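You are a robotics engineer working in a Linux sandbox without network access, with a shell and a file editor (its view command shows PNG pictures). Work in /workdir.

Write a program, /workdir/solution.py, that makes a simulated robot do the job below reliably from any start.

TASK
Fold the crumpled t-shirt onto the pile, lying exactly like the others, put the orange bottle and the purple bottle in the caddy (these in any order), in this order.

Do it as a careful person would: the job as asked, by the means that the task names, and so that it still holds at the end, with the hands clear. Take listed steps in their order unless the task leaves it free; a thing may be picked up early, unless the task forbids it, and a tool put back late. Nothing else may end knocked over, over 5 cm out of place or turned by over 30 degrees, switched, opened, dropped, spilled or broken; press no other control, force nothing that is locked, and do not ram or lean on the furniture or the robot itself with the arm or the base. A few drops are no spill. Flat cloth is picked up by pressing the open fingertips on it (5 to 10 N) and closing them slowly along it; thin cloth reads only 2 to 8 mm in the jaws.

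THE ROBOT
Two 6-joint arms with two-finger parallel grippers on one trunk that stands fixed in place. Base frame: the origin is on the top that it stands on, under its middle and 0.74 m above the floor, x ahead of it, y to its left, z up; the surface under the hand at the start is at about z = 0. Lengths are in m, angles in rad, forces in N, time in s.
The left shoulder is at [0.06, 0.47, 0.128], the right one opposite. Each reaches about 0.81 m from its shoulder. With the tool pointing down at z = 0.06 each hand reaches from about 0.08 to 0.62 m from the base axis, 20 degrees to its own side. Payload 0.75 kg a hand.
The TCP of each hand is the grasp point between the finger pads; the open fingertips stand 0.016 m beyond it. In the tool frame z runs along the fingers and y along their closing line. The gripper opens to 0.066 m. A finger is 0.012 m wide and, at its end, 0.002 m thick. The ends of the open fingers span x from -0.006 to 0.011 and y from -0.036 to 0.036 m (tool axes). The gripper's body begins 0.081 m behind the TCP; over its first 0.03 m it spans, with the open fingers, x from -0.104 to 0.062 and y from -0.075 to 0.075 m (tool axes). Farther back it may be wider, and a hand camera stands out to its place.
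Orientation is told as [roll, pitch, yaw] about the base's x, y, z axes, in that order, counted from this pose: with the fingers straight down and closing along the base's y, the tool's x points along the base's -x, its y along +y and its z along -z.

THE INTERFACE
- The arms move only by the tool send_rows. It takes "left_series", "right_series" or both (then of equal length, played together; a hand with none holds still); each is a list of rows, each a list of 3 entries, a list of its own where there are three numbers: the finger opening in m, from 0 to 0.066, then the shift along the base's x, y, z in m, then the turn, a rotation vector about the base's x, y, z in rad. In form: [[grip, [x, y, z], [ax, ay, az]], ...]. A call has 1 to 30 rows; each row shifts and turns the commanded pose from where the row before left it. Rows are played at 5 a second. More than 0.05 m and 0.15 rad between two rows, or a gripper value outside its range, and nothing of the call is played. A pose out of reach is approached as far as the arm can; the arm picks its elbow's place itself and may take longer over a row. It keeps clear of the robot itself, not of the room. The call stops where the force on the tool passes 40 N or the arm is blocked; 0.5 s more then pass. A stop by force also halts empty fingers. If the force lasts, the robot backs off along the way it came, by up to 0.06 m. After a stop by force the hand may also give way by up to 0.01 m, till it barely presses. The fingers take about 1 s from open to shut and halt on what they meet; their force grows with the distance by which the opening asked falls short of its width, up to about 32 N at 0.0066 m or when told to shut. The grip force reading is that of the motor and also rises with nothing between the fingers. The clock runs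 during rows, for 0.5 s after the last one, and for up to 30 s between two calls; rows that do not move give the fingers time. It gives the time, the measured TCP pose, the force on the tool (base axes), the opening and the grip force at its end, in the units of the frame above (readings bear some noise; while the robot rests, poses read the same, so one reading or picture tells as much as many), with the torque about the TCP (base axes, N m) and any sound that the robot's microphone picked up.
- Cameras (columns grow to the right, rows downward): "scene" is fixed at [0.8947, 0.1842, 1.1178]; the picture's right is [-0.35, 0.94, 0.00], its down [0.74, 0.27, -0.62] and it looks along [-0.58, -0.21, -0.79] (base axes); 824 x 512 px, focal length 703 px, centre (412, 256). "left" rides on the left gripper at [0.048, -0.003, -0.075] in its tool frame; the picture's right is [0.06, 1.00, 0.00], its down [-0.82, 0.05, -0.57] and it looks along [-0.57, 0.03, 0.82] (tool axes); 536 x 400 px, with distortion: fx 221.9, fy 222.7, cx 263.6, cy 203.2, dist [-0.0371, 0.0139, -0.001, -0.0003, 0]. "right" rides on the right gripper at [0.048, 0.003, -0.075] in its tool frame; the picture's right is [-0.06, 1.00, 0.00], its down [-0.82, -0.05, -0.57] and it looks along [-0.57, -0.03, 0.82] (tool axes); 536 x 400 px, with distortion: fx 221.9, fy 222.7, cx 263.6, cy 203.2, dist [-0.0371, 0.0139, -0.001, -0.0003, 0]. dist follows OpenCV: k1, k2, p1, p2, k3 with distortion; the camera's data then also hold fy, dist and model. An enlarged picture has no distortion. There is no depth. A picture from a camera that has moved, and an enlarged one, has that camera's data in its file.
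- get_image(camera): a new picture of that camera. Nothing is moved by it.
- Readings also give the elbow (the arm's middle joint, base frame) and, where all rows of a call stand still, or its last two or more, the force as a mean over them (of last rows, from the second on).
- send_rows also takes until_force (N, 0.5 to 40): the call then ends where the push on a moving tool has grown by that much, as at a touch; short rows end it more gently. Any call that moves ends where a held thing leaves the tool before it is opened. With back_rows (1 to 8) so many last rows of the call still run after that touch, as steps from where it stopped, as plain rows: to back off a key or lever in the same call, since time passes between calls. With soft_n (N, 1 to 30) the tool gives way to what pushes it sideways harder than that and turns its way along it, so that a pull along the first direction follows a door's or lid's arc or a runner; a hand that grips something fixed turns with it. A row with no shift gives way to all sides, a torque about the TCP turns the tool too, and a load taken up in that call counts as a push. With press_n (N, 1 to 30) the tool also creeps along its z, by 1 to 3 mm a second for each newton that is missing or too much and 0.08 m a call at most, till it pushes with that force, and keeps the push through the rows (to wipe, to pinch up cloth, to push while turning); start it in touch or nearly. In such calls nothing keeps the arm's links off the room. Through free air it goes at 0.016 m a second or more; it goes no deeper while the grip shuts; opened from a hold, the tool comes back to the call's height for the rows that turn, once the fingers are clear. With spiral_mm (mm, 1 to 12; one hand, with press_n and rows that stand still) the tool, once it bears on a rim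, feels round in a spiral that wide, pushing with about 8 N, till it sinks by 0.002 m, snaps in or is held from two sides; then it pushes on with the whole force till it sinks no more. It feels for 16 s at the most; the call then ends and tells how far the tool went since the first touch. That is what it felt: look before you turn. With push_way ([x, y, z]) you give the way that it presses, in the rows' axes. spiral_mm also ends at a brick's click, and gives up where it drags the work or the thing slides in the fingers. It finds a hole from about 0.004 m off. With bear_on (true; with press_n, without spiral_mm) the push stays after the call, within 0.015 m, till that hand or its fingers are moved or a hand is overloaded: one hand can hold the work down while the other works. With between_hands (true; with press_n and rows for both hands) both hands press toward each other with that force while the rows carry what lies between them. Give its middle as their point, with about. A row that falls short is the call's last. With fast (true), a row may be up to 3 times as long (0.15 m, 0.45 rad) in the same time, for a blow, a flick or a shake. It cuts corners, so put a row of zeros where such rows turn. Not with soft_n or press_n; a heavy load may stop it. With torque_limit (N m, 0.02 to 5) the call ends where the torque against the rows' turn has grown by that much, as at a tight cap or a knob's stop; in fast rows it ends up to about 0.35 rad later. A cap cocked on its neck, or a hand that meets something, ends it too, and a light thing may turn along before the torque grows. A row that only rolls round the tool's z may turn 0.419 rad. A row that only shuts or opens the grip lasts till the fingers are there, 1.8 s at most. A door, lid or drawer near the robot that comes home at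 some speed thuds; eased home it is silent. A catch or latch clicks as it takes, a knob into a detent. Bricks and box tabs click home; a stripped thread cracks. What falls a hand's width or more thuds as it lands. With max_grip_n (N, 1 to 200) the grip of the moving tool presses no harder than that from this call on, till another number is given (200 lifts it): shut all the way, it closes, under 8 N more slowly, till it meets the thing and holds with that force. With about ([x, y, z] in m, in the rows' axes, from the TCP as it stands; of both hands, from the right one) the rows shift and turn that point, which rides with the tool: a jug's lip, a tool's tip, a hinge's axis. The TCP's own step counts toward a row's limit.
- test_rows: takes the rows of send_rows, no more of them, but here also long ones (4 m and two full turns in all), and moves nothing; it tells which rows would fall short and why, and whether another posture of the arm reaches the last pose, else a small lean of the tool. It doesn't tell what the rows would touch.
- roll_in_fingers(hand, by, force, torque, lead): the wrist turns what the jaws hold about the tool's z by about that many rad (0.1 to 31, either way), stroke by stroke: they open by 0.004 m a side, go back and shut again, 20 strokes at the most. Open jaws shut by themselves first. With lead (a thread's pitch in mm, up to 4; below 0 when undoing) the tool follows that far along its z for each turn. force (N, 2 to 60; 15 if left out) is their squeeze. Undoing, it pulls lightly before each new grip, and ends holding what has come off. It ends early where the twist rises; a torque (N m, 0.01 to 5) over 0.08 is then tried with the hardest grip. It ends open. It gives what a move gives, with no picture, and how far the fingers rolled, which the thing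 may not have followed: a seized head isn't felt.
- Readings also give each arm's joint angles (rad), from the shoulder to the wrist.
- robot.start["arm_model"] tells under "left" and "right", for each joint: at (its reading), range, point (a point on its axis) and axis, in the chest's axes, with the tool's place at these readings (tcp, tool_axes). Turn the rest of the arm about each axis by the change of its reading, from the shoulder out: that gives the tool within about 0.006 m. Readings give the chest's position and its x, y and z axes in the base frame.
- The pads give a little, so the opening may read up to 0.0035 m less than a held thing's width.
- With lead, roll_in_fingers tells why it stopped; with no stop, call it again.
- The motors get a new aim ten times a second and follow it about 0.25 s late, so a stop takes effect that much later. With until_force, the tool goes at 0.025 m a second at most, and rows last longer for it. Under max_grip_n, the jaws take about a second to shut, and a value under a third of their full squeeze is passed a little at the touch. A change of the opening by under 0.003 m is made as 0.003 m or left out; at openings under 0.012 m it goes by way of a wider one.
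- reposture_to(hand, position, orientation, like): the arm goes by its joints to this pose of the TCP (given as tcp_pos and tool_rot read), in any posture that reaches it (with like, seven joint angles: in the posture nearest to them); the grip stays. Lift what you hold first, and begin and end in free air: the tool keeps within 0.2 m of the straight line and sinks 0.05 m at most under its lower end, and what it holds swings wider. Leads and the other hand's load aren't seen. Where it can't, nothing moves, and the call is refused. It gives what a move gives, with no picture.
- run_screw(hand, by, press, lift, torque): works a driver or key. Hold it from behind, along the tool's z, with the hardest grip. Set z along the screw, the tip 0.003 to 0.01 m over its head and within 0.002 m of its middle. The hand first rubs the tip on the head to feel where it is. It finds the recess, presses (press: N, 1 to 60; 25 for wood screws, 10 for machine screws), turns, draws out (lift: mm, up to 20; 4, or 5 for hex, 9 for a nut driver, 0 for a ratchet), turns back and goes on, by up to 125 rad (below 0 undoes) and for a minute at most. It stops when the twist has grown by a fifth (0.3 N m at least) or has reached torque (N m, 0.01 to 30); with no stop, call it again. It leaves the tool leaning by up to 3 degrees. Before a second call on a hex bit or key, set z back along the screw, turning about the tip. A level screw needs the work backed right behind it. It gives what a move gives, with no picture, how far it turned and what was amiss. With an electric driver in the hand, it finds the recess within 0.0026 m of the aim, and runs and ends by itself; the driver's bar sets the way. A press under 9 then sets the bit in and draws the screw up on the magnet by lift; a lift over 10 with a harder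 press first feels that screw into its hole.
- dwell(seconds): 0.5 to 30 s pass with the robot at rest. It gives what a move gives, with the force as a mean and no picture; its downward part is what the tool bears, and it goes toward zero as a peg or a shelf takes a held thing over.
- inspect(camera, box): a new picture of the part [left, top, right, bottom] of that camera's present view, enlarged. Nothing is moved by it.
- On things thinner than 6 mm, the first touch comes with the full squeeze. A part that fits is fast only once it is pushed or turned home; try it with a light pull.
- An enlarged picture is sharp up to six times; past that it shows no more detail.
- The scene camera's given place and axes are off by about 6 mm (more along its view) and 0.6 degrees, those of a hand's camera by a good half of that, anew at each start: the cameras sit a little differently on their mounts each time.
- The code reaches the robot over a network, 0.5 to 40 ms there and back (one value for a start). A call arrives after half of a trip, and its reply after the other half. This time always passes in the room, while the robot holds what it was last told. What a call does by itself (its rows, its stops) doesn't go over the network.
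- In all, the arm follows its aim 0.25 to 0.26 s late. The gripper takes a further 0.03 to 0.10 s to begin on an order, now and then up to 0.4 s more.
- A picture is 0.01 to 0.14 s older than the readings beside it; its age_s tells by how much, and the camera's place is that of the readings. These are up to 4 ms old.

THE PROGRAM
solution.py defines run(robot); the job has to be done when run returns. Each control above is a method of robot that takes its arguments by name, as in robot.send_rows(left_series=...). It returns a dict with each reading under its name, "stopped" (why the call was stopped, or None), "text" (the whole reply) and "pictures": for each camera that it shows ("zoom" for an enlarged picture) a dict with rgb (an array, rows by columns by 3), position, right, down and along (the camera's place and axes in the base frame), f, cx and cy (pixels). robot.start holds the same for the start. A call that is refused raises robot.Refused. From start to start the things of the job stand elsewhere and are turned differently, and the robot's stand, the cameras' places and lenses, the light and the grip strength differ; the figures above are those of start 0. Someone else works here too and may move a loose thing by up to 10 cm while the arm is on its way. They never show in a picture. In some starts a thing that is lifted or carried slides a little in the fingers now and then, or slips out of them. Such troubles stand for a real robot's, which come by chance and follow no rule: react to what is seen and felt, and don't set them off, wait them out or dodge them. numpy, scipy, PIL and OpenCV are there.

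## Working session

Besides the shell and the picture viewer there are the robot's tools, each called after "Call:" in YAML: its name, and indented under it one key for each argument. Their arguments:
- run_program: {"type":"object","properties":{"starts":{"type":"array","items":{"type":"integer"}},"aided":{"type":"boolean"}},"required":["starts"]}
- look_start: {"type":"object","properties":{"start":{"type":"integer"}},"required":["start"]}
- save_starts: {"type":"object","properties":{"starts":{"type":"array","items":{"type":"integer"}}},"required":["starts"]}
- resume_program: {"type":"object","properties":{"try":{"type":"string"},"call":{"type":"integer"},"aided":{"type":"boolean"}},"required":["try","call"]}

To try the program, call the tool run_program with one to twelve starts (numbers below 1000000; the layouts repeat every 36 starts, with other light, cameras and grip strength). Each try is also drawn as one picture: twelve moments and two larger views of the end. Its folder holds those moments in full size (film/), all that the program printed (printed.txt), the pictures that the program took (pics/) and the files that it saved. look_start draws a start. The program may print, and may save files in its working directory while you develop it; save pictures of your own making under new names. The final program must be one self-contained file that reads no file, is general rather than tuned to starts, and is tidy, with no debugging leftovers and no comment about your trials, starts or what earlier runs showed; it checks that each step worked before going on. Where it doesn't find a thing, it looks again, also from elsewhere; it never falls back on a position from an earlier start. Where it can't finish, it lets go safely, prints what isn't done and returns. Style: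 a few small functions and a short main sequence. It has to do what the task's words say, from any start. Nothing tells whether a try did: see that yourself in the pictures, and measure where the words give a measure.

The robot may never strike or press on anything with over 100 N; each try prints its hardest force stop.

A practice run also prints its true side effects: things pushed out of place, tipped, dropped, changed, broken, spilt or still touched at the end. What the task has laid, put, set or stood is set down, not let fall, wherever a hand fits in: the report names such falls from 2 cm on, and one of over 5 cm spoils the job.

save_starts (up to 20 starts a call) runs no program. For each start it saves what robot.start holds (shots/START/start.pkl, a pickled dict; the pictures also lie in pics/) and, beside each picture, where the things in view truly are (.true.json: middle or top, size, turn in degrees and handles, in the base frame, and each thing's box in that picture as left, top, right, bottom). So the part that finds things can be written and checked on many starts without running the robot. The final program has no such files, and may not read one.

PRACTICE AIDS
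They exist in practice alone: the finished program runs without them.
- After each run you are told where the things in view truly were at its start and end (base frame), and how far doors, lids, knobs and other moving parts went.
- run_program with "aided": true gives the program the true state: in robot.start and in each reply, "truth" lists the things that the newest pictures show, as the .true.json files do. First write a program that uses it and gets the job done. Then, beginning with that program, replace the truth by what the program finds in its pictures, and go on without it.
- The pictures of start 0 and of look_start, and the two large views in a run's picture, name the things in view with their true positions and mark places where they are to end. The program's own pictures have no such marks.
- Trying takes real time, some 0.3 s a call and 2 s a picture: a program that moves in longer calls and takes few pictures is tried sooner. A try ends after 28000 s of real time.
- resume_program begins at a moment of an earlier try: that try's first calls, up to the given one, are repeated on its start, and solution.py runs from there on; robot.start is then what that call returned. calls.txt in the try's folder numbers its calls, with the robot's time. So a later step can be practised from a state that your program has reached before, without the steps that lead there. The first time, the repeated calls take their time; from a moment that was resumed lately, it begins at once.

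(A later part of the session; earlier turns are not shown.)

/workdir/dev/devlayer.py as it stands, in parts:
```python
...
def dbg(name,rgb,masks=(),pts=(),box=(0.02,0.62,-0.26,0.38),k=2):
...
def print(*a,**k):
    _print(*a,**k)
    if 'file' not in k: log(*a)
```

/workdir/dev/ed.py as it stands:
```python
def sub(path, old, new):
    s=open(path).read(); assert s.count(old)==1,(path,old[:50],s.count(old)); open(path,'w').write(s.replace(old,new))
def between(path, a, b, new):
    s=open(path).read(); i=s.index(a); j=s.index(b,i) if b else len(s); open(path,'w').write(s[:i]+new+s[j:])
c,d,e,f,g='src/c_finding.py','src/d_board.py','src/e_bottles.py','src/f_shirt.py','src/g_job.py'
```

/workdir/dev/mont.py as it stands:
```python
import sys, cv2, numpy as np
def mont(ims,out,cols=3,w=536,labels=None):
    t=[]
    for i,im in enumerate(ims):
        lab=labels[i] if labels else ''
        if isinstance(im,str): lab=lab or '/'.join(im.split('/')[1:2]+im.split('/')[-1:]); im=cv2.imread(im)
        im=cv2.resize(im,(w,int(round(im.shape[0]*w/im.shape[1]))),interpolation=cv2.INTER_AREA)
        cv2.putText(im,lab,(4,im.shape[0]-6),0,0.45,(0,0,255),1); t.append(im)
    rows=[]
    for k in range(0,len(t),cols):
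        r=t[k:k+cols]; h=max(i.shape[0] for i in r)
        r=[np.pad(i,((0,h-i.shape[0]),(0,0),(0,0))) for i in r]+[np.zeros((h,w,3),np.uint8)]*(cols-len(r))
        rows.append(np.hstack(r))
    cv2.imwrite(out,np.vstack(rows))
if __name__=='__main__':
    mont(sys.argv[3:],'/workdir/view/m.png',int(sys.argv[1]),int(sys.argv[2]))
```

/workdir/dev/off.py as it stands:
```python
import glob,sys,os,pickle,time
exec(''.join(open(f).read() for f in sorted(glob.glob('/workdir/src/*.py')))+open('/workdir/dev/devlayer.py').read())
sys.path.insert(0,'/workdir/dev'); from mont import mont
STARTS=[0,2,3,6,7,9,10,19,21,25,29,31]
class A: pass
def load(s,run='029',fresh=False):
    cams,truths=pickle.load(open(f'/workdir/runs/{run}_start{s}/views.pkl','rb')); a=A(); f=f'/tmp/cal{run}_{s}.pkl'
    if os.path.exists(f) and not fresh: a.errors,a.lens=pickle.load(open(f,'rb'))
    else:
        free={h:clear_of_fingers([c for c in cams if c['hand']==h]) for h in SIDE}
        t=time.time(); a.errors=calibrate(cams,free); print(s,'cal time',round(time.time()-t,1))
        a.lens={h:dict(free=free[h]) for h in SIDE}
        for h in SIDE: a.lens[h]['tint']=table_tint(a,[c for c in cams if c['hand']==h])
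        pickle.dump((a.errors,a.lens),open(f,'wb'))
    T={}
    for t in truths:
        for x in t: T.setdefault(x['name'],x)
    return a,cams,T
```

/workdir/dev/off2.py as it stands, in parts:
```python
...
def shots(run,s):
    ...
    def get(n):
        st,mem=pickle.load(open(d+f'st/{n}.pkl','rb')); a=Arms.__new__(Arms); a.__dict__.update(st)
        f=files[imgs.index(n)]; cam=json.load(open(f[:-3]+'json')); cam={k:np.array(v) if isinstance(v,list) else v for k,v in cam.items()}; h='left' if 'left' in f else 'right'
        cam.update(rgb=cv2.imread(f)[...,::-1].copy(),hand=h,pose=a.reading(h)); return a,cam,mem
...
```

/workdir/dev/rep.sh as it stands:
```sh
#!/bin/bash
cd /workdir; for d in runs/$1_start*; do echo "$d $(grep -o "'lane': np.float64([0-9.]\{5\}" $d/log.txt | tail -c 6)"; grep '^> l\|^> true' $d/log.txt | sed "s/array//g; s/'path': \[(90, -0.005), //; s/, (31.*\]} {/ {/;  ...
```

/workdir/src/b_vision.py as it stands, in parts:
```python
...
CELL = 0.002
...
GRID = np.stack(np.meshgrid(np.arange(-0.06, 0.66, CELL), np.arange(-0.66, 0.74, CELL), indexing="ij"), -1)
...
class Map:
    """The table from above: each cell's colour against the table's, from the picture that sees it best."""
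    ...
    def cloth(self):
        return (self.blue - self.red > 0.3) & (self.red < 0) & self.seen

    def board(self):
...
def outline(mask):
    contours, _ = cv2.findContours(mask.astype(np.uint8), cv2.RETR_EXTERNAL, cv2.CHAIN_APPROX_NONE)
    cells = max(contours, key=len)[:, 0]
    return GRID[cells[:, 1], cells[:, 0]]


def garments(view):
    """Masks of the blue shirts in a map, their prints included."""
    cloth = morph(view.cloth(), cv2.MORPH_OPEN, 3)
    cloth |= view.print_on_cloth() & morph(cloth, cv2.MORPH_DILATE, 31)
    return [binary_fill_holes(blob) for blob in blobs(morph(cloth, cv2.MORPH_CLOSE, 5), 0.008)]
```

Call:
run_program:
  starts: [133,120,122,137,108,139,141,143,112,131,129,115]
  aided: true

```text
start 133: the program ran to its end; ended at 378 s after 248 calls; force stops 0; side effects: none; picture: runs/051_start133/film.png
truly, at the start (base frame, m): painting t-shirt middle [0.14, 0.128, 0.032], its own corners (two of the hem, then the upper outer ends) [[0.212, 0.161, 0.001], [0.147, 0.128, 0.001], [0.058, 0.203, 0.001], [0.219, 0.076, 0.001]], the middle of its top edge [0.053, 0.119, 0.005], 20% lying open; orange bottle middle [0.336, -0.13, 0.044], turned -177.0 degrees; purple bottle middle [0.279, -0.255, 0.044], turned 136.0 degrees; caddy middle [0.132, -0.25, 0.02], turned 97.0 degrees
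truly, at the end (base frame, m): painting t-shirt middle [0.378, 0.563, 0.065], its own corners (two of the hem, then the upper outer ends) [[0.313, 0.512, 0.063], [0.291, 0.608, 0.056], [0.327, 0.567, 0.055], [0.355, 0.548, 0.055]], the middle of its top edge [0.256, 0.561, 0.051], 29% lying open; orange bottle middle [0.136, -0.277, 0.048], turned -102.0 degrees; purple bottle middle [0.13, -0.219, 0.048], turned -148.0 degrees; folded t-shirt middle [0.343, 0.56, 0.039], turned 99.0 degrees; folded t-shirt middle [0.334, 0.551, 0.018], turned 98.0 degrees; caddy middle [0.132, -0.25, 0.02], turned 97.0 degrees; shirt board middle [0.34, 0.556, 0.004], turned 99.0 degrees
Not done: sliding the pile back: the pile is not back in its place

start 120: the program ran to its end; ended at 336 s after 213 calls; force stops 0; side effects: none; picture: runs/051_start120/film.png
truly, at the start (base frame, m): painting t-shirt middle [0.255, 0.171, 0.032], its own corners (two of the hem, then the upper outer ends) [[0.329, 0.141, 0.001], [0.259, 0.165, 0.001], [0.251, 0.282, 0.001], [0.272, 0.078, 0.001]], the middle of its top edge [0.188, 0.227, 0.005], 21% lying open; orange bottle middle [0.401, -0.253, 0.044], turned 137.0 degrees; paint caddy top [0.192, -0.233, 0.004], turned 114.0 degrees; purple bottle middle [0.333, -0.363, 0.044], turned -151.0 degrees; folded t-shirt middle [0.333, 0.493, 0.039], turned 93.0 degrees; folded t-shirt middle [0.323, 0.489, 0.018], turned 91.0 degrees; shirt board middle [0.329, 0.49, 0.004], turned 92.0 degrees; caddy middle [0.192, -0.233, 0.02], turned 114.0 degrees
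truly, at the end (base frame, m): painting t-shirt middle [0.346, 0.5, 0.064], its own corners (two of the hem, then the upper outer ends) [[0.285, 0.446, 0.052], [0.263, 0.561, 0.055], [0.295, 0.495, 0.054], [0.304, 0.526, 0.069]], the middle of its top edge [0.222, 0.49, 0.051], 29% lying open; orange bottle middle [0.2, -0.256, 0.048], turned -128.0 degrees; paint caddy top [0.192, -0.233, 0.004], turned 114.0 degrees; purple bottle middle [0.179, -0.204, 0.048], turned -57.0 degrees; folded t-shirt middle [0.33, 0.498, 0.039], turned 93.0 degrees; folded t-shirt middle [0.32, 0.495, 0.018], turned 91.0 degrees; shirt board middle [0.326, 0.495, 0.004], turned 92.0 degrees; caddy middle [0.192, -0.233, 0.02], turned 114.0 degrees

start 122: the program ran to its end; ended at 241 s after 172 calls; force stops 0; side effects: none; picture: runs/051_start122/film.png
truly, at the start (base frame, m): painting t-shirt middle [0.217, 0.073, 0.032], its own corners (two of the hem, then the upper outer ends) [[0.288, 0.11, 0.001], [0.225, 0.073, 0.001], [0.131, 0.144, 0.001], [0.299, 0.026, 0.001]], the middle of its top edge [0.131, 0.059, 0.005], 21% lying open; orange bottle middle [0.362, -0.279, 0.044], turned 124.0 degrees; paint caddy top [0.208, -0.322, 0.004], turned 75.0 degrees; purple bottle middle [0.314, -0.393, 0.044], turned 63.0 degrees; folded t-shirt middle [0.335, 0.422, 0.039], turned 72.0 degrees; shirt board middle [0.33, 0.421, 0.004], turned 71.0 degrees; caddy middle [0.208, -0.322, 0.02], turned 75.0 degrees
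truly, at the end (base frame, m): painting t-shirt middle [0.329, -0.03, 0.011], its own corners (two of the hem, then the upper outer ends) [[0.1, -0.079, 0.022], [0.207, 0.051, 0.011], [0.368, 0.014, 0.032], [0.413, 0.045, 0.013]], the middle of its top edge [0.499, 0.017, 0.002], 35% lying open; orange bottle middle [0.215, -0.296, 0.048], turned 180.0 degrees; paint caddy top [0.208, -0.322, 0.004], turned 75.0 degrees; purple bottle middle [0.201, -0.349, 0.048], turned 149.0 degrees; folded t-shirt middle [0.335, 0.422, 0.039], turned 72.0 degrees; folded t-shirt middle [0.328, 0.423, 0.018], turned 70.0 degrees; caddy middle [0.208, -0.322, 0.02], turned 75.0 degrees; shirt board middle [0.33, 0.421, 0.004], turned 71.0 degrees
Not done: folding the shirt onto the pile: the shirt's left side does not stay folded in

start 137: the program ran to its end; ended at 342 s after 231 calls; force stops 0; side effects: none; picture: runs/051_start137/film.png
truly, at the start (base frame, m): painting t-shirt middle [0.237, 0.206, 0.032], its own corners (two of the hem, then the upper outer ends) [[0.312, 0.235, 0.001], [0.245, 0.205, 0.001], [0.159, 0.285, 0.001], [0.314, 0.15, 0.001]], the middle of its top edge [0.15, 0.202, 0.005], 21% lying open; orange bottle middle [0.407, -0.131, 0.044], turned 167.0 degrees; paint caddy top [0.223, -0.268, 0.004], turned 37.0 degrees; purple bottle middle [0.384, -0.272, 0.044], turned 92.0 degrees; caddy middle [0.223, -0.268, 0.02], turned 37.0 degrees
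truly, at the end (base frame, m): painting t-shirt middle [0.338, 0.549, 0.066], its own corners (two of the hem, then the upper outer ends) [[0.317, 0.494, 0.053], [0.255, 0.574, 0.053], [0.263, 0.556, 0.052], [0.281, 0.573, 0.078]], the middle of its top edge [0.225, 0.514, 0.051], 28% lying open; orange bottle middle [0.247, -0.248, 0.048], turned -176.0 degrees; paint caddy top [0.223, -0.268, 0.004], turned 37.0 degrees; purple bottle middle [0.197, -0.285, 0.048], turned 109.0 degrees; caddy middle [0.223, -0.268, 0.02], turned 37.0 degrees; folded t-shirt middle [0.315, 0.547, 0.039], turned 107.0 degrees; folded t-shirt middle [0.306, 0.541, 0.018], turned 106.0 degrees; shirt board middle [0.307, 0.559, 0.004], turned 105.0 degrees

start 108: the program ran to its end; ended at 338 s after 214 calls; force stops 0; side effects: none; picture: runs/051_start108/film.png
truly, at the start (base frame, m): painting t-shirt middle [0.289, 0.098, 0.032], its own corners (two of the hem, then the upper outer ends) [[0.367, 0.081, 0.001], [0.295, 0.093, 0.001], [0.267, 0.207, 0.001], [0.322, 0.009, 0.001]], the middle of its top edge [0.213, 0.142, 0.005], 21% lying open; orange bottle middle [0.415, -0.183, 0.044], turned 152.0 degrees; paint caddy top [0.241, -0.174, 0.004], turned 84.0 degrees; purple bottle middle [0.416, -0.314, 0.044], turned -143.0 degrees; caddy middle [0.241, -0.174, 0.02], turned 84.0 degrees
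truly, at the end (base frame, m): painting t-shirt middle [0.381, 0.562, 0.065], its own corners (two of the hem, then the upper outer ends) [[0.305, 0.507, 0.055], [0.295, 0.611, 0.054], [0.331, 0.521, 0.067], [0.348, 0.516, 0.075]], the middle of its top edge [0.263, 0.549, 0.051], 28% lying open; orange bottle middle [0.245, -0.144, 0.048], turned -143.0 degrees; paint caddy top [0.241, -0.174, 0.004], turned 84.0 degrees; purple bottle middle [0.239, -0.202, 0.048], turned -79.0 degrees; folded t-shirt middle [0.365, 0.565, 0.039], turned 89.0 degrees; caddy middle [0.241, -0.174, 0.02], turned 84.0 degrees; folded t-shirt middle [0.357, 0.565, 0.018], turned 88.0 degrees; shirt board middle [0.361, 0.563, 0.004], turned 89.0 degrees

start 139: the program ran to its end; ended at 330 s after 220 calls; force stops 0; side effects: none; picture: runs/051_start139/film.png
truly, at the start (base frame, m): painting t-shirt middle [0.299, 0.202, 0.032], its own corners (two of the hem, then the upper outer ends) [[0.375, 0.177, 0.001], [0.304, 0.197, 0.001], [0.29, 0.313, 0.001], [0.322, 0.11, 0.001]], the middle of its top edge [0.229, 0.255, 0.005], 21% lying open; orange bottle middle [0.412, -0.141, 0.044], turned -180.0 degrees; paint caddy top [0.279, -0.194, 0.004], turned -103.0 degrees; purple bottle middle [0.432, -0.292, 0.044], turned 49.0 degrees; caddy middle [0.279, -0.194, 0.02], turned -103.0 degrees
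truly, at the end (base frame, m): painting t-shirt middle [0.39, 0.537, 0.064], its own corners (two of the hem, then the upper outer ends) [[0.296, 0.518, 0.054], [0.343, 0.614, 0.057], [0.333, 0.515, 0.064], [0.326, 0.538, 0.067]], the middle of its top edge [0.273, 0.568, 0.051], 28% lying open; orange bottle middle [0.286, -0.162, 0.048], turned -122.0 degrees; purple bottle middle [0.273, -0.222, 0.048], turned 107.0 degrees; caddy middle [0.279, -0.194, 0.02], turned -103.0 degrees; folded t-shirt middle [0.373, 0.55, 0.039], turned 71.0 degrees; folded t-shirt middle [0.367, 0.55, 0.018], turned 69.0 degrees; shirt board middle [0.369, 0.549, 0.004], turned 70.0 degrees

start 141: the program ran to its end; ended at 360 s after 231 calls; force stops 0; side effects: none; picture: runs/051_start141/film.png
truly, at the start (base frame, m): painting t-shirt middle [0.276, 0.149, 0.032], its own corners (two of the hem, then the upper outer ends) [[0.35, 0.119, 0.001], [0.28, 0.143, 0.001], [0.273, 0.26, 0.001], [0.293, 0.056, 0.001]], the middle of its top edge [0.209, 0.205, 0.005], 21% lying open; orange bottle middle [0.411, -0.157, 0.044], turned 93.0 degrees; paint caddy top [0.259, -0.178, 0.004], turned 111.0 degrees; purple bottle middle [0.379, -0.256, 0.044], turned 118.0 degrees; caddy middle [0.259, -0.178, 0.02], turned 111.0 degrees
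truly, at the end (base frame, m): painting t-shirt middle [0.381, 0.517, 0.066], its own corners (two of the hem, then the upper outer ends) [[0.346, 0.467, 0.051], [0.313, 0.538, 0.056], [0.342, 0.498, 0.05], [0.364, 0.454, 0.061]], the middle of its top edge [0.252, 0.507, 0.051], 28% lying open; orange bottle middle [0.272, -0.207, 0.048], turned -171.0 degrees; paint caddy top [0.259, -0.178, 0.004], turned 111.0 degrees; purple bottle middle [0.251, -0.153, 0.048], turned -101.0 degrees; folded t-shirt middle [0.34, 0.525, 0.039], turned 94.0 degrees; folded t-shirt middle [0.33, 0.52, 0.018], turned 92.0 degrees; caddy middle [0.259, -0.178, 0.02], turned 111.0 degrees; shirt board middle [0.336, 0.522, 0.004], turned 93.0 degrees
Looking again: a move was cut short (stopped in row 6 (right hand): the held thing left the tool; the commanded pose is now the measured one)

start 143: the program ran to its end; ended at 334 s after 219 calls; force stops 0; side effects: none; picture: runs/051_start143/film.png
truly, at the start (base frame, m): painting t-shirt middle [0.272, 0.078, 0.032], its own corners (two of the hem, then the upper outer ends) [[0.346, 0.049, 0.001], [0.276, 0.072, 0.001], [0.267, 0.189, 0.001], [0.29, -0.015, 0.001]], the middle of its top edge [0.204, 0.133, 0.005], 21% lying open; orange bottle middle [0.442, -0.201, 0.044], turned 10.0 degrees; paint caddy top [0.246, -0.19, 0.004], turned 72.0 degrees; purple bottle middle [0.364, -0.306, 0.044], turned 168.0 degrees; caddy middle [0.246, -0.19, 0.02], turned 72.0 degrees
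truly, at the end (base frame, m): painting t-shirt middle [0.336, 0.564, 0.067], its own corners (two of the hem, then the upper outer ends) [[0.264, 0.519, 0.053], [0.256, 0.618, 0.053], [0.298, 0.559, 0.055], [0.326, 0.558, 0.068]], the middle of its top edge [0.218, 0.585, 0.051], 29% lying open; orange bottle middle [0.237, -0.216, 0.048], turned 62.0 degrees; purple bottle middle [0.255, -0.162, 0.048], turned -140.0 degrees; caddy middle [0.246, -0.19, 0.02], turned 72.0 degrees; folded t-shirt middle [0.325, 0.567, 0.039], turned 82.0 degrees; folded t-shirt middle [0.317, 0.572, 0.018], turned 81.0 degrees; shirt board middle [0.321, 0.565, 0.004], turned 82.0 degrees

start 112: the program ran to its end; ended at 300 s after 196 calls; force stops 0; side effects: none; picture: runs/051_start112/film.png
truly, at the start (base frame, m): painting t-shirt middle [0.283, 0.006, 0.032], its own corners (two of the hem, then the upper outer ends) [[0.362, 0.019, 0.001], [0.29, 0.003, 0.001], [0.223, 0.099, 0.001], [0.347, -0.065, 0.001]], the middle of its top edge [0.197, 0.019, 0.005], 20% lying open; orange bottle middle [0.371, -0.307, 0.044], turned -54.0 degrees; paint caddy top [0.257, -0.357, 0.004], turned 74.0 degrees; purple bottle middle [0.434, -0.386, 0.044], turned -46.0 degrees; folded t-shirt middle [0.324, 0.429, 0.039], turned 78.0 degrees; folded t-shirt middle [0.317, 0.433, 0.018], turned 76.0 degrees; caddy middle [0.257, -0.357, 0.02], turned 74.0 degrees; shirt board middle [0.32, 0.428, 0.004], turned 77.0 degrees
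truly, at the end (base frame, m): painting t-shirt middle [0.345, 0.427, 0.066], its own corners (two of the hem, then the upper outer ends) [[0.29, 0.386, 0.054], [0.275, 0.488, 0.054], [0.305, 0.403, 0.057], [0.328, 0.414, 0.063]], the middle of its top edge [0.215, 0.44, 0.051], 30% lying open; orange bottle middle [0.249, -0.384, 0.048], turned 11.0 degrees; paint caddy top [0.257, -0.357, 0.004], turned 74.0 degrees; purple bottle middle [0.264, -0.328, 0.048], turned 10.0 degrees; folded t-shirt middle [0.326, 0.431, 0.039], turned 81.0 degrees; folded t-shirt middle [0.318, 0.439, 0.018], turned 79.0 degrees; caddy middle [0.257, -0.357, 0.02], turned 74.0 degrees; shirt board middle [0.321, 0.431, 0.004], turned 80.0 degrees

start 131: the program ran to its end; ended at 329 s after 214 calls; force stops 0; side effects: none; picture: runs/051_start131/film.png
truly, at the start (base frame, m): painting t-shirt middle [0.347, 0.088, 0.032], its own corners (two of the hem, then the upper outer ends) [[0.425, 0.071, 0.001], [0.352, 0.083, 0.001], [0.325, 0.197, 0.001], [0.38, -0.001, 0.001]], the middle of its top edge [0.271, 0.132, 0.005], 21% lying open; orange bottle middle [0.419, -0.273, 0.044], turned 169.0 degrees; paint caddy top [0.248, -0.321, 0.004], turned 97.0 degrees; purple bottle middle [0.428, -0.35, 0.044], turned 86.0 degrees; folded t-shirt middle [0.344, 0.431, 0.039], turned 105.0 degrees; folded t-shirt middle [0.336, 0.422, 0.018], turned 104.0 degrees; caddy middle [0.248, -0.321, 0.02], turned 97.0 degrees; shirt board middle [0.341, 0.427, 0.004], turned 105.0 degrees
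truly, at the end (base frame, m): painting t-shirt middle [0.361, 0.441, 0.065], its own corners (two of the hem, then the upper outer ends) [[0.294, 0.362, 0.051], [0.28, 0.524, 0.05], [0.32, 0.415, 0.053], [0.309, 0.463, 0.069]], the middle of its top edge [0.239, 0.42, 0.052], 31% lying open; orange bottle middle [0.25, -0.346, 0.048], turned 165.0 degrees; paint caddy top [0.248, -0.321, 0.004], turned 97.0 degrees; purple bottle middle [0.245, -0.293, 0.048], turned 173.0 degrees; folded t-shirt middle [0.337, 0.431, 0.018], turned 98.0 degrees; caddy middle [0.248, -0.321, 0.02], turned 97.0 degrees; shirt board middle [0.342, 0.436, 0.004], turned 98.0 degrees

start 129: the program ran to its end; ended at 332 s after 214 calls; force stops 0; side effects: none; picture: runs/051_start129/film.png
truly, at the start (base frame, m): painting t-shirt middle [0.284, 0.189, 0.032], its own corners (two of the hem, then the upper outer ends) [[0.363, 0.178, 0.001], [0.29, 0.185, 0.001], [0.255, 0.297, 0.001], [0.323, 0.103, 0.001]], the middle of its top edge [0.206, 0.228, 0.005], 21% lying open; orange bottle middle [0.424, -0.135, 0.044], turned 98.0 degrees; paint caddy top [0.301, -0.24, 0.004], turned -107.0 degrees; purple bottle middle [0.426, -0.317, 0.044], turned -68.0 degrees; caddy middle [0.301, -0.24, 0.02], turned -107.0 degrees
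truly, at the end (base frame, m): painting t-shirt middle [0.34, 0.545, 0.066], its own corners (two of the hem, then the upper outer ends) [[0.279, 0.509, 0.051], [0.247, 0.564, 0.058], [0.302, 0.501, 0.065], [0.305, 0.521, 0.072]], the middle of its top edge [0.224, 0.534, 0.052], 27% lying open; orange bottle middle [0.292, -0.265, 0.048], turned -120.0 degrees; paint caddy top [0.301, -0.24, 0.004], turned -107.0 degrees; purple bottle middle [0.309, -0.21, 0.048], turned -16.0 degrees; caddy middle [0.301, -0.24, 0.02], turned -107.0 degrees; folded t-shirt middle [0.333, 0.55, 0.039], turned 96.0 degrees; folded t-shirt middle [0.323, 0.544, 0.018], turned 94.0 degrees; shirt board middle [0.33, 0.547, 0.004], turned 95.0 degrees

start 115: the program ran to its end; ended at 353 s after 232 calls; force stops 0; side effects: none; picture: runs/051_start115/film.png
truly, at the start (base frame, m): painting t-shirt middle [0.247, 0.173, 0.032], its own corners (two of the hem, then the upper outer ends) [[0.326, 0.173, 0.001], [0.253, 0.169, 0.001], [0.203, 0.275, 0.001], [0.297, 0.093, 0.001]], the middle of its top edge [0.164, 0.2, 0.005], 21% lying open; orange bottle middle [0.402, -0.144, 0.044], turned -3.0 degrees; paint caddy top [0.252, -0.222, 0.004], turned 96.0 degrees; purple bottle middle [0.437, -0.265, 0.044], turned 177.0 degrees; caddy middle [0.252, -0.222, 0.02], turned 96.0 degrees
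truly, at the end (base frame, m): painting t-shirt middle [0.349, 0.549, 0.065], its own corners (two of the hem, then the upper outer ends) [[0.295, 0.497, 0.054], [0.266, 0.583, 0.056], [0.321, 0.526, 0.057], [0.327, 0.519, 0.067]], the middle of its top edge [0.22, 0.535, 0.051], 29% lying open; orange bottle middle [0.25, -0.195, 0.048], turned 72.0 degrees; paint caddy top [0.252, -0.222, 0.004], turned 96.0 degrees; purple bottle middle [0.255, -0.25, 0.048], turned -106.0 degrees; folded t-shirt middle [0.32, 0.551, 0.039], turned 97.0 degrees; caddy middle [0.252, -0.222, 0.02], turned 96.0 degrees; folded t-shirt middle [0.311, 0.543, 0.018], turned 96.0 degrees; shirt board middle [0.317, 0.548, 0.004], turned 96.0 degrees
```

```bash
cd /workdir; dev/rep.sh 051; python3 dev/mont.py 4 380 runs/051_start*/laid*.png
```

```text
runs/051_start108 0.075
> lay {'left': ([0.198, 0.067]), 'right': ([ 0.202, -0.067])} [ 0.31 0.259 -16.377] [-0.112 -0.093 0.112 0.093] [0.072 0.002]
> true corners [[-105, -72], [-104, 82], [103, 80], [115, -77]] neck [-102, -18] hem [[-60, -58, 56], [-70, 45, 54]] top 0.093 open 0.28
> laid [ 0.001 -0.002 0.12 ] [-0.122 -0.099 0.125 0.095] [0.056 0.007]
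runs/051_start112 
> lay {'left': ([0.201, 0.076]), 'right': ([ 0.206, -0.076])} [ 0.285 0.259 -15.038] [-0.111 -0.093 0.111 0.093] [0.071 0.003]
> true corners [[-109, 82], [-94, -87], [109, 88], [115, -83]] neck [-111, -8] hem [[-29, -50, 54], [-59, 48, 54]] top 0.091 open 0.29
> laid [ 0.002 -0.001 0.39 ] [-0.126 -0.098 0.123 0.096] [0.054 0.003]
runs/051_start115 
> lay {'left': ([0.204, 0.072]), 'right': ([ 0.204, -0.072])} [ 0.298 0.248 -13.655] [-0.112 -0.093 0.112 0.093] [0.073 0.003]
> true corners [[-117, -57], [-85, 94], [113, 83], [120, -90]] neck [-102, -3] hem [[-32, -51, 54], [-49, 39, 56]] top 0.088 open 0.29
> laid [ 0.002 -0.001 0.133] [-0.116 -0.098 0.129 0.097] [ 0.063 -0.007]
runs/051_start120 
> lay {'left': ([0.198, 0.076]), 'right': ([ 0.207, -0.076])} [ 0.298 0.243 -14.678] [-0.112 -0.093 0.112 0.093] [0.072 0.002]
> true corners [[-109, 74], [-85, -91], [106, 92], [111, -81]] neck [-109, -4] hem [[-48, -50, 52], [-64, 65, 55]] top 0.089 open 0.29
> laid [ 0.002 -0.002 0.815] [-0.123 -0.098 0.123 0.099] [0.049 0.006]
runs/051_start122 
runs/051_start129 0.030
> lay {'left': ([0.195, 0.067]), 'right': ([ 0.197, -0.067])} [ 0.293 0.245 -15.291] [-0.11 -0.093 0.11 0.093] [0.071 0.002]
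> true corners [[-106, -74], [-98, 86], [98, 77], [99, -76]] neck [-109, -5] hem [[-58, -35, 51], [-84, 22, 58]] top 0.091 open 0.27
> laid [ 0.002 -0.003 0.048] [-0.121 -0.097 0.11 0.093] [0.05 0.001]
runs/051_start131 
> lay {'left': ([0.203, 0.079]), 'right': ([ 0.202, -0.079])} [ 0.333 0.242 -12.38 ] [-0.112 -0.093 0.112 0.093] [0.073 0.002]
> true corners [[-92, 94], [-90, -99], [104, 87], [111, -93]] neck [-108, -3] hem [[-64, -68, 51], [-52, 94, 50]] top 0.089 open 0.31
> laid [ 0.004 -0.001 0.646] [-0.119 -0.102 0.113 0.106] [0.049 0.001]
runs/051_start133 
> lay {'left': ([0.21 , 0.078]), 'right': ([ 0.198, -0.078])} [ 0.309 0.263 -16.09 ] [-0.11 -0.093 0.11 0.093] [0.07 0.003]
> true corners [[-70, 99], [-69, -92], [116, -95], [128, 85]] neck [-85, 15] hem [[-37, -42, 63], [-44, 56, 56]] top 0.09 open 0.29
> laid [ 0.002 -0.002 0.643] [-0.116 -0.098 0.129 0.105] [ 0.065 -0.002]
runs/051_start137 
> lay {'left': ([0.207, 0.067]), 'right': ([ 0.203, -0.067])} [ 0.294 0.262 -20.413] [-0.113 -0.093 0.113 0.093] [0.071 0.003]
> true corners [[-98, 82], [-69, -98], [113, 81], [118, -86]] neck [-96, -5] hem [[-14, -51, 53], [-49, 44, 53]] top 0.095 open 0.28
> laid [ 0.005 0.014 -0.074] [-0.119 -0.103 0.124 0.092] [ 0.057 -0.003]
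runs/051_start139 0.072
> lay {'left': ([0.202, 0.069]), 'right': ([ 0.198, -0.069])} [ 0.274 0.262 -14.97 ] [-0.11 -0.092 0.11 0.092] [0.071 0. ]
> true corners [[-96, 81], [-88, -95], [104, 82], [109, -93]] neck [-100, -17] hem [[-62, -56, 54], [-50, 50, 57]] top 0.092 open 0.28
> laid [ 0.002 -0.003 0.259] [-0.119 -0.094 0.118 0.09 ] [ 0.056 -0.007]
runs/051_start141 0.077
> lay {'left': ([0.21 , 0.067]), 'right': ([ 0.214, -0.067])} [ 0.312 0.257 -11.968] [-0.112 -0.093 0.112 0.093] [0.073 0.003]
> true corners [[-84, 80], [-74, -99], [122, 76], [136, -86]] neck [-89, -12] hem [[2, -59, 51], [-26, 15, 56]] top 0.096 open 0.28
> laid [ 0.003 -0.003 -0.16 ] [-0.115 -0.099 0.142 0.09 ] [0.072 0.002]
runs/051_start143 0.059
> lay {'left': ([0.199, 0.074]), 'right': ([ 0.206, -0.074])} [ 0.269 0.259 -8.698] [-0.112 -0.093 0.112 0.093] [0.072 0.002]
> true corners [[-105, 92], [-94, -86], [97, 90], [111, -84]] neck [-108, 4] hem [[-54, -56, 53], [-76, 42, 54]] top 0.092 open 0.29
> laid [ 0.001 -0.002 0.083] [-0.121 -0.098 0.115 0.098] [0.053 0.007]
```

View /workdir/view/m.png

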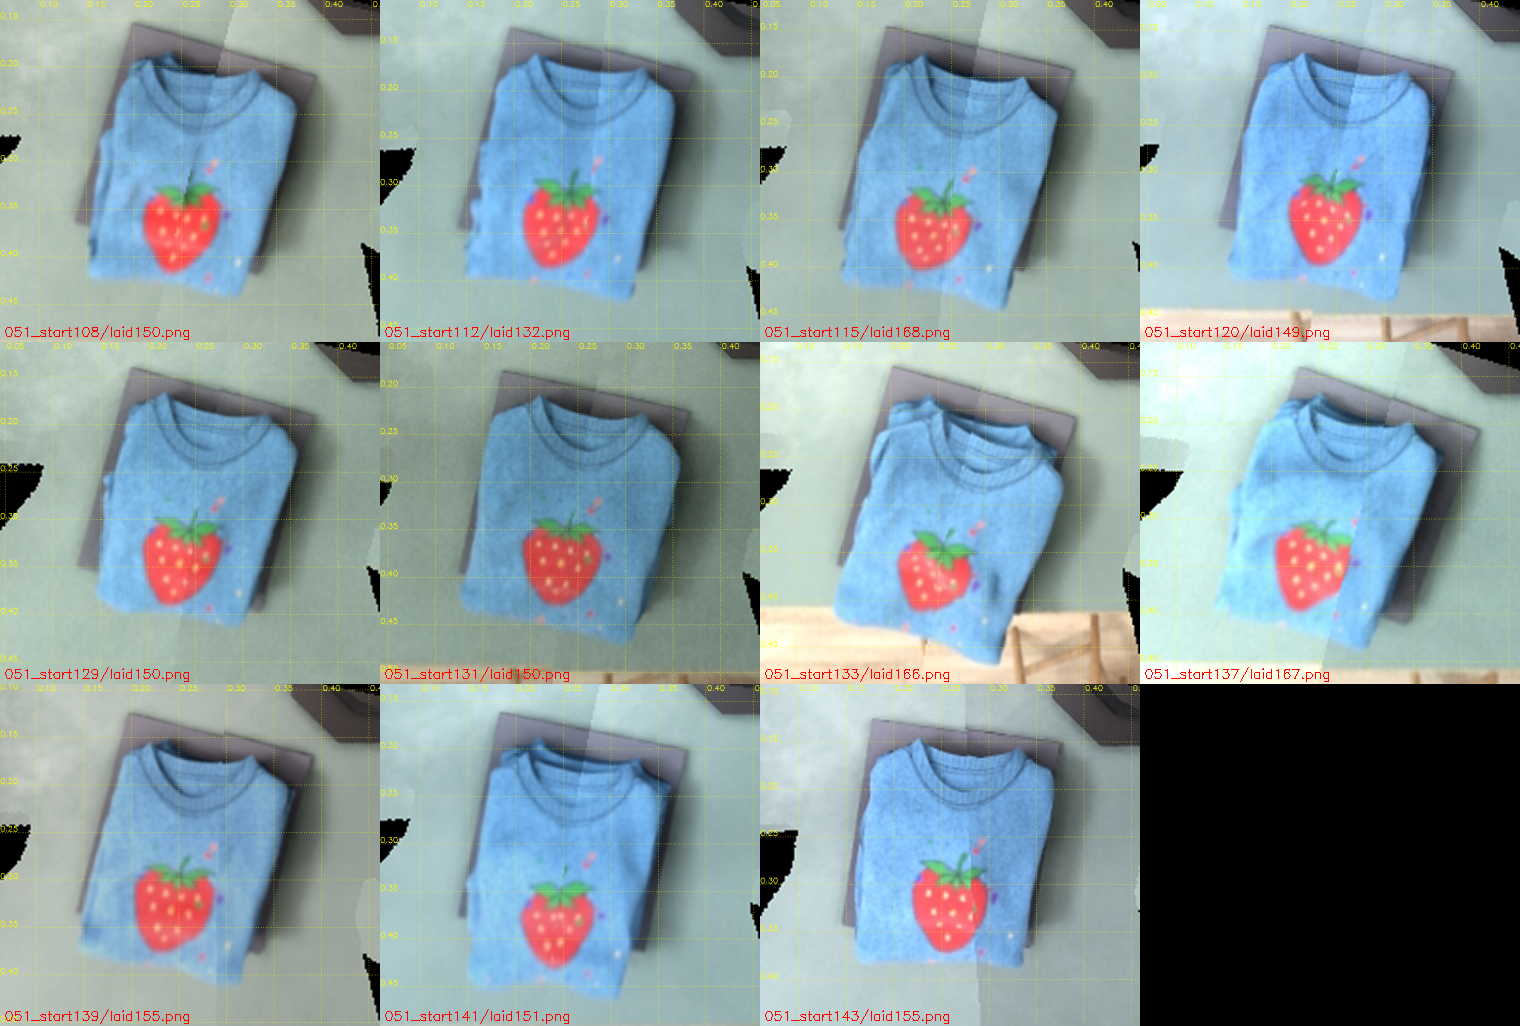

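```bash
cd /workdir; grep 'fold \|fold_in\|carry_over\|slide\|Look\|truth\|flat\|^> {' runs/051_start122/log.txt | sed 's/np.float64//g; s/ w=[0-9]*//' | cut -c1-165 | grep -v 'pinch:8.[23] ' | head -60; python3 dev/mont.py 4 380 runs/051_start122/top*.png
```

```text
> {'heap': array([0.218, 0.073]), 'board': array([0.339, 0.422, 0.   ]), 'brink': (0.5120000000000005), 'caddy': array([ 0.206, -0.326, 75.   ]), 'bottles': {'orange
   truth [[0.288, 0.11, 0.001], [0.225, 0.073, 0.001], [0.131, 0.144, 0.001], [0.299, 0.026, 0.001]] neck [0.131, 0.059, 0.005] top 0.111 corners [[0.33, 0.069, 0.00
   truth [[0.141, -0.074, 0.002], [0.171, 0.228, 0.009], [0.418, 0.265, 0.005], [0.421, -0.18, 0.004]] neck [0.302, 0.048, 0.016] top 0.039 corners [[0.429, -0.191, 
flat? {'left': array([0.174, 0.218]), 'right': array([ 0.142, -0.08 ])} [0.445 0.027] 0.321 0.3
   truth [[0.093, -0.123, 0.007], [0.081, 0.177, 0.012], [0.432, 0.24, 0.01], [0.437, -0.192, 0.012]] neck [0.506, 0.048, 0.002] top 0.024 corners [[0.43, -0.202, 0.
flat? {'left': array([0.084, 0.172]), 'right': array([ 0.09 , -0.122])} [0.529 0.045] 0.463 0.294
fold right right [0.529 0.045] 2.5433570572137847 0.125 0.23000852154608975
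fold right left [0.529 0.045] 2.5433570572137847 0.372 0.1519856022560345
[78] fold_in.pinch:851 t=112.3 | l [ 165 -123   13] F[0 3 0] g0.035 | r [ 415 -188   20] F[0 1 2] g0.0365 
[81] fold_in.carry_over:878 t=119.6 | l [158 -14  10] F[ 0 -8  0] g0.0019 | r [403  38  19] F[-4 -6  0] g0.0023 
[82] fold_in.unroll:870 t=120.8 | l [158 -15  18] F[ 1 -5 -2] g0.016 | r [406  46  30] F[2 3 2] g0.0163 
[83] fold_in.unroll:871 t=122.7 | l [158  30  38] F[ 1 -9 -1] g0.06 | r [401  92  44] F[-6 -8  0] g0.06 
[84] fold_in.unroll:872 t=123.9 | l [158  41 129] F[ 0  0 -3] g0.06 | r [404 106 120] F[ 0  0 -2] g0.06 
   truth [[0.088, -0.01, 0.01], [0.082, 0.171, 0.012], [0.429, 0.238, 0.01], [0.419, 0.072, 0.019]] neck [0.504, 0.038, 0.002] top 0.025 corners [[0.5, -0.049, 0.006
fold right right [0.524 0.031] 0.7260593274359077 0.125 0.08352228159976756
fold right left [0.524 0.031] 0.7260593274359077 0.372 0.08732883077651145
fold right right [0.524 0.031] 0.7260593274359077 0.125 0.08352228159976756
fold right right [0.524 0.031] 0.7260593274359077 0.372 0.08732883077651145
[92] fold_shirt.slide_right:1002 t=133.6 | l [170 -41  26] F[ 1 -2  2] g0.0201 | r [409 -36  28] F[2 1 2] g0.0201 
[93] fold_shirt.slide_right:1003 t=134.9 | l [170 -40   2] F[ 0 -2  6] g0.0201 | r [411 -37   7] F[-1 -1  8] g0.0201 
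[94] fold_shirt.slide_right:1004 t=136.3 | l [174 -74   1] F[-1  9  6] g0.0201 | r [408 -72   7] F[4 6 8] g0.0201 
   truth [[0.092, -0.042, 0.01], [0.085, 0.14, 0.012], [0.434, 0.203, 0.011], [0.416, 0.033, 0.019]] neck [0.502, -0.002, 0.002] top 0.025 corners [[0.497, -0.089, 0
fold left left [ 0.522 -0.009] 17.931485734403466 0.125 0.19978772114077217
fold left right [ 0.522 -0.009] 17.931485734403466 0.372 0.12533037337390118
[102] fold_in.pinch:851 t=146.8 | l [343 142  19] F[ 1 -1  1] g0.035 | r [132  -3  19] F[0 1 1] g0.0365 
[105] fold_in.carry_over:878 t=157.7 | l [393 -15  20] F[-4  7  0] g0.0027 | r [146 -56  16] F[1 3 2] g0.0042 
[106] fold_in.unroll:870 t=158.9 | l [397 -24  27] F[0 0 0] g0.0156 | r [145 -58  16] F[ 1  1 -2] g0.016 
[107] fold_in.unroll:871 t=160.8 | l [410 -72  45] F[-5  9 -1] g0.06 | r [160 -99  36] F[ 2  6 -1] g0.06 
[108] fold_in.unroll:872 t=162.1 | l [413 -84 120] F[ 0  0 -3] g0.06 | r [ 164 -112  130] F[ 0 -1 -2] g0.06 
   truth [[0.1, -0.079, 0.022], [0.207, 0.051, 0.011], [0.368, 0.014, 0.032], [0.413, 0.045, 0.013]] neck [0.499, 0.017, 0.002] top 0.053 corners [[0.498, -0.07, 0.0
fold left left [0.52 0.01] 20.290276799395674 0.125 0.05857066072178485
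fold left right [0.52 0.01] 20.290276799395674 0.372 0.07767290651828423
fold left left [0.52 0.01] 20.290276799395674 0.125 0.05857066072178485
fold left left [0.52 0.01] 20.290276799395674 0.372 0.07767290651828423
```

View /workdir/view/m.png

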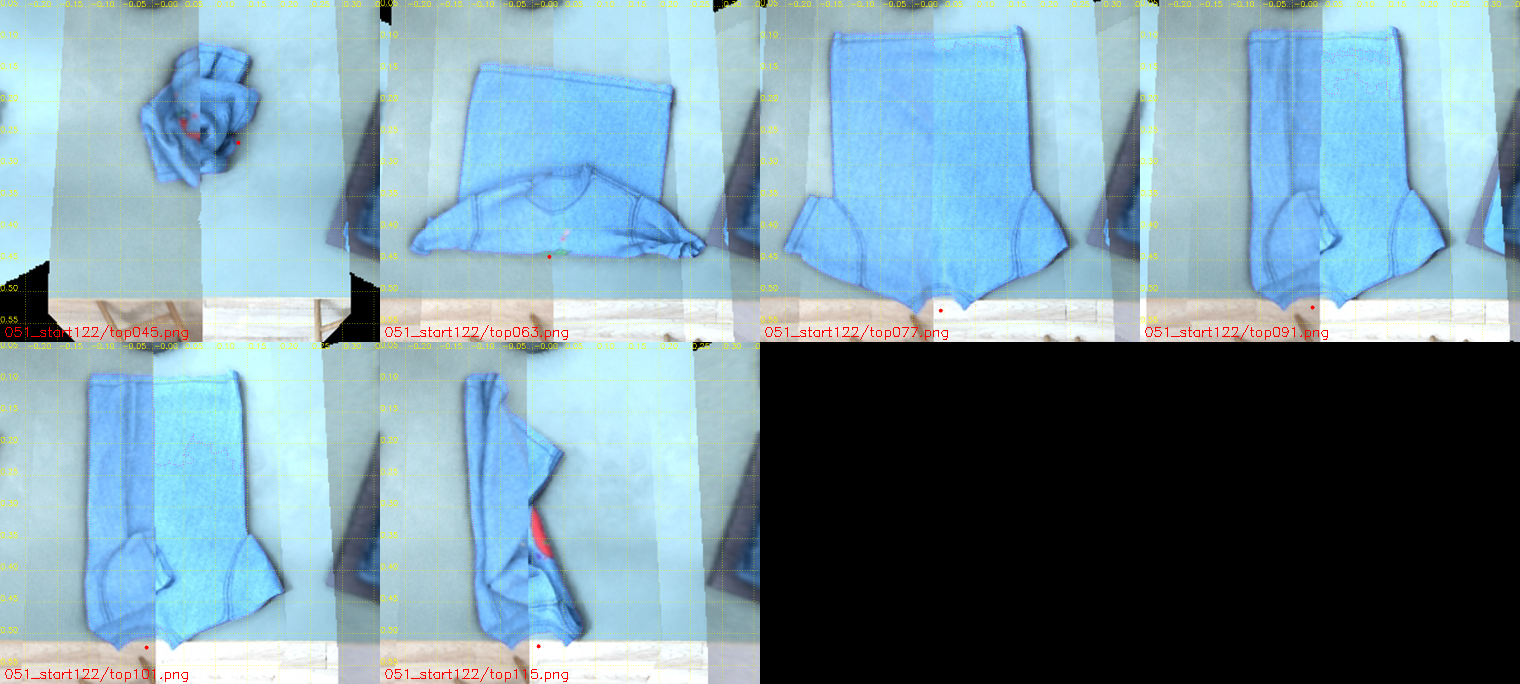

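```bash
cd /workdir; cat dev/off2.py; ls runs/051_start122/pics | sed -n 1,8p; grep -n 'get_image' runs/051_start122/calls.txt | sed -n 30,48p | cut -c1-60 | tr '\n' ';'; python3 - <<'E'
import pickle,cv2,numpy as np
d=pickle.load(open('runs/051_start122/st/101.pkl','rb'))[0]
print({h:d['lens'][h]['tint'] for h in d['lens']})
im=cv2.imread('runs/051_start122/top101.png')[...,::-1]
for name,(r,c) in dict(shirtL=(120,330),shirtL2=(300,330),tableL=(120,470),tableL2=(300,470),shirtR=(120,200),tableR=(120,100)).items(): print(name,im[r-5:r+5,c-5:c+5].reshape(-1,3).mean(0))
E
```

```text
exec(open('/workdir/dev/off.py').read())
import json
def shots(run,s):
    d=f'/workdir/runs/{run}_start{s}/'; calls=[l.split() for l in open(d+'calls.txt')]; imgs=[int(c[0]) for c in calls if c[-1]=='get_image']
    files=sorted(glob.glob(d+'pics/*_right.png')+glob.glob(d+'pics/*_left.png'))[-len(imgs):]
    def get(n):
        st,mem=pickle.load(open(d+f'st/{n}.pkl','rb')); a=Arms.__new__(Arms); a.__dict__.update(st)
        f=files[imgs.index(n)]; cam=json.load(open(f[:-3]+'json')); cam={k:np.array(v) if isinstance(v,list) else v for k,v in cam.items()}; h='left' if 'left' in f else 'right'
        cam.update(rgb=cv2.imread(f)[...,::-1].copy(),hand=h,pose=a.reading(h)); return a,cam,mem
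    return d,imgs,get
000_left.json
000_left.png
000_right.json
000_right.png
000_scene.json
000_scene.png
003_left.json
003_left.png
77:77 108.2 s get_image;87:87 128.2 s get_image;88:88 128.3 s get_image;90:90 129.4 s get_image;91:91 129.5 s get_image;97:97 141.0 s get_image;98:98 141.0 s get_image;100:100 142.2 s get_image;101:101 142.3 s get_image;111:111 166.6 s get_image;112:112 166.7 s get_image;114:114 167.9 s get_image;115:115 167.9 s get_image;120:120 175.8 s get_image;122:122 178.6 s get_image;124:124 182.5 s get_image;126:126 183.7 s get_image;132:132 192.5 s get_image;138:138 200.3 s get_image;{'left': array([-0.22825861,  0.08594227], dtype=float32), 'right': array([-0.16012096,  0.03883982], dtype=float32)}
shirtL [147.83 237.81 253.78]
shirtL2 [129.51 215.97 253.53]
tableL [195.3  245.77 254.24]
tableL2 [190.93 239.06 254.73]
shirtR [ 99.83 157.1  218.34]
tableR [172.84 202.51 210.64]
```

```bash
cd /workdir; cat dev/off.py | head -20; cat > /tmp/sat.py <<'E'
import glob,cv2,numpy as np
out=[]
for d in sorted(glob.glob('runs/04[0-8]_start*')+glob.glob('runs/03[5-9]_start*')+glob.glob('runs/051_start*')):
    for h in('left','right'):
        best=(0,)
        for f in sorted(glob.glob(d+f'/pics/*_{h}.png')):
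            im=cv2.imread(f)[::3,::3,::-1].reshape(-1,3).astype(float)
            m=(im[:,2]>249)&(im[:,0]<0.68*im[:,1]+0)|(im[:,1]>249)&(im[:,0]<185)
            if m.mean()>0.01:
                g=np.percentile(im[m,1],90)
                if g>best[0]: best=(g,np.percentile(im[m,0],90),round(m.mean(),2),f[5:])
        if best[0]: out.append(best)
for o in sorted(out)[::-1][:16]: print(*o)
print(len(out))
E
python3 /tmp/sat.py
```

```text
import glob,sys,os,pickle,time
exec(''.join(open(f).read() for f in sorted(glob.glob('/workdir/src/*.py')))+open('/workdir/dev/devlayer.py').read())
sys.path.insert(0,'/workdir/dev'); from mont import mont
STARTS=[0,2,3,6,7,9,10,19,21,25,29,31]
class A: pass
def load(s,run='029',fresh=False):
    cams,truths=pickle.load(open(f'/workdir/runs/{run}_start{s}/views.pkl','rb')); a=A(); f=f'/tmp/cal{run}_{s}.pkl'
    if os.path.exists(f) and not fresh: a.errors,a.lens=pickle.load(open(f,'rb'))
    else:
        free={h:clear_of_fingers([c for c in cams if c['hand']==h]) for h in SIDE}
        t=time.time(); a.errors=calibrate(cams,free); print(s,'cal time',round(time.time()-t,1))
        a.lens={h:dict(free=free[h]) for h in SIDE}
        for h in SIDE: a.lens[h]['tint']=table_tint(a,[c for c in cams if c['hand']==h])
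        pickle.dump((a.errors,a.lens),open(f,'wb'))
    T={}
    for t in truths:
        for x in t: T.setdefault(x['name'],x)
    return a,cams,T
255.0 182.0 0.04 048_start72/pics/017_left.png
255.0 181.0 0.04 043_start72/pics/017_left.png
254.0 173.0 0.13 051_start137/pics/136_left.png
254.0 168.0 0.07 051_start122/pics/016_left.png
252.0 170.0 0.17 043_start105/pics/088_right.png
249.0 167.0 0.08 048_start86/pics/070_right.png
249.0 167.0 0.08 043_start86/pics/070_right.png
247.0 146.0 0.06 043_start105/pics/000_left.png
234.0 159.0 0.01 043_start74/pics/160_left.png
233.0 150.0 0.16 048_start101/pics/108_right.png
231.0 156.0 0.05 048_start74/pics/085_left.png
231.0 149.0 0.15 043_start101/pics/108_right.png
228.0 153.0 0.01 051_start122/pics/170_right.png
227.0 153.0 0.02 044_start74/pics/125_left.png
224.0 151.0 0.01 040_start6/pics/069_left.png
223.0 151.0 0.02 043_start6/pics/069_left.png
64
```

```bash
cd /workdir; cat > /tmp/ed1.py <<'E'
exec(open('dev/ed.py').read())
sub('src/b_vision.py','''        return (self.blue - self.red > 0.3) & (self.red < 0) & self.seen
''','''        """Bluer than the table or, where the picture's blue or green is burnt out, less red than it."""
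        burnt = (self.rgb[..., 1:] > 249).sum(2)
        return ((self.blue - self.red > 0.3) & (self.red < 0) | (self.red * burnt < -0.12)) & self.seen
''')
E
python3 /tmp/ed1.py; cat > /tmp/t.py <<'E'
exec(open('/workdir/dev/off2.py').read())
import re
from multiprocessing import Pool
def one(a):
    run,s=a; d,imgs,get=shots(run,s); out=[]
    for f in sorted(glob.glob(d+'edge*.npy'))[1:]:
        n=int(f[-7:-4]); ns=[i for i in imgs if i<=n][-4:]; g=[get(i) for i in ns]; arms=g[-1][0]
        v=Map(arms,[x[1] for x in g],0.005); old=np.load(f)
        e=min((outline(m) for m in garments(v)),key=lambda e:np.hypot(*e.mean(0)-old.mean(0)))
        from scipy.spatial import cKDTree as T
        dist=max(T(e).query(old)[0].max(),T(old).query(e)[0].max())
        if dist>0.007:
            m=np.zeros(GRID.shape[:2],np.uint8); cv2.fillPoly(m,[np.round((e-GRID[0,0])/CELL).astype(np.int32)[:,::-1]],1)
            dbg(f'/tmp/cmp_{run}_{s}_{n}.png',v.rgb,[m],box=(0.04,0.58,-0.24,0.36)); out.append((run,s,n,round(dist,3)))
    return out
jobs=[(r,int(d.split('start')[1])) for r in('043','048','051') for d in glob.glob(f'/workdir/runs/{r}_start*')]
with Pool(4) as p: print([x for o in p.map(one,jobs) for x in o])
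E
nproc; rm -f /tmp/cmp_*; time python3 /tmp/t.py
```

```text
2
[('043', 105, 60, np.float64(0.01)), ('043', 105, 74, np.float64(0.01)), ('048', 97, 131, np.float64(0.007)), ('048', 16, 103, np.float64(0.048)), ('048', 16, 125, np.float64(0.01)), ('048', 16, 176, np.float64(0.04)), ('048', 16, 198, np.float64(0.01)), ('048', 16, 220, np.float64(0.04)), ('048', 72, 160, np.float64(0.007)), ('048', 72, 177, np.float64(0.009)), ('051', 122, 63, np.float64(0.008)), ('051', 122, 77, np.float64(0.025)), ('051', 122, 91, np.float64(0.094)), ('051', 122, 101, np.float64(0.122)), ('051', 122, 115, np.float64(0.012)), ('051', 137, 91, np.float64(0.01)), ('051', 137, 105, np.float64(0.05)), ('051', 137, 115, np.float64(0.084)), ('051', 137, 128, np.float64(0.018)), ('051', 112, 105, np.float64(0.007))]
real	0m16.685s
user	0m30.392s
sys	0m1.712s
```

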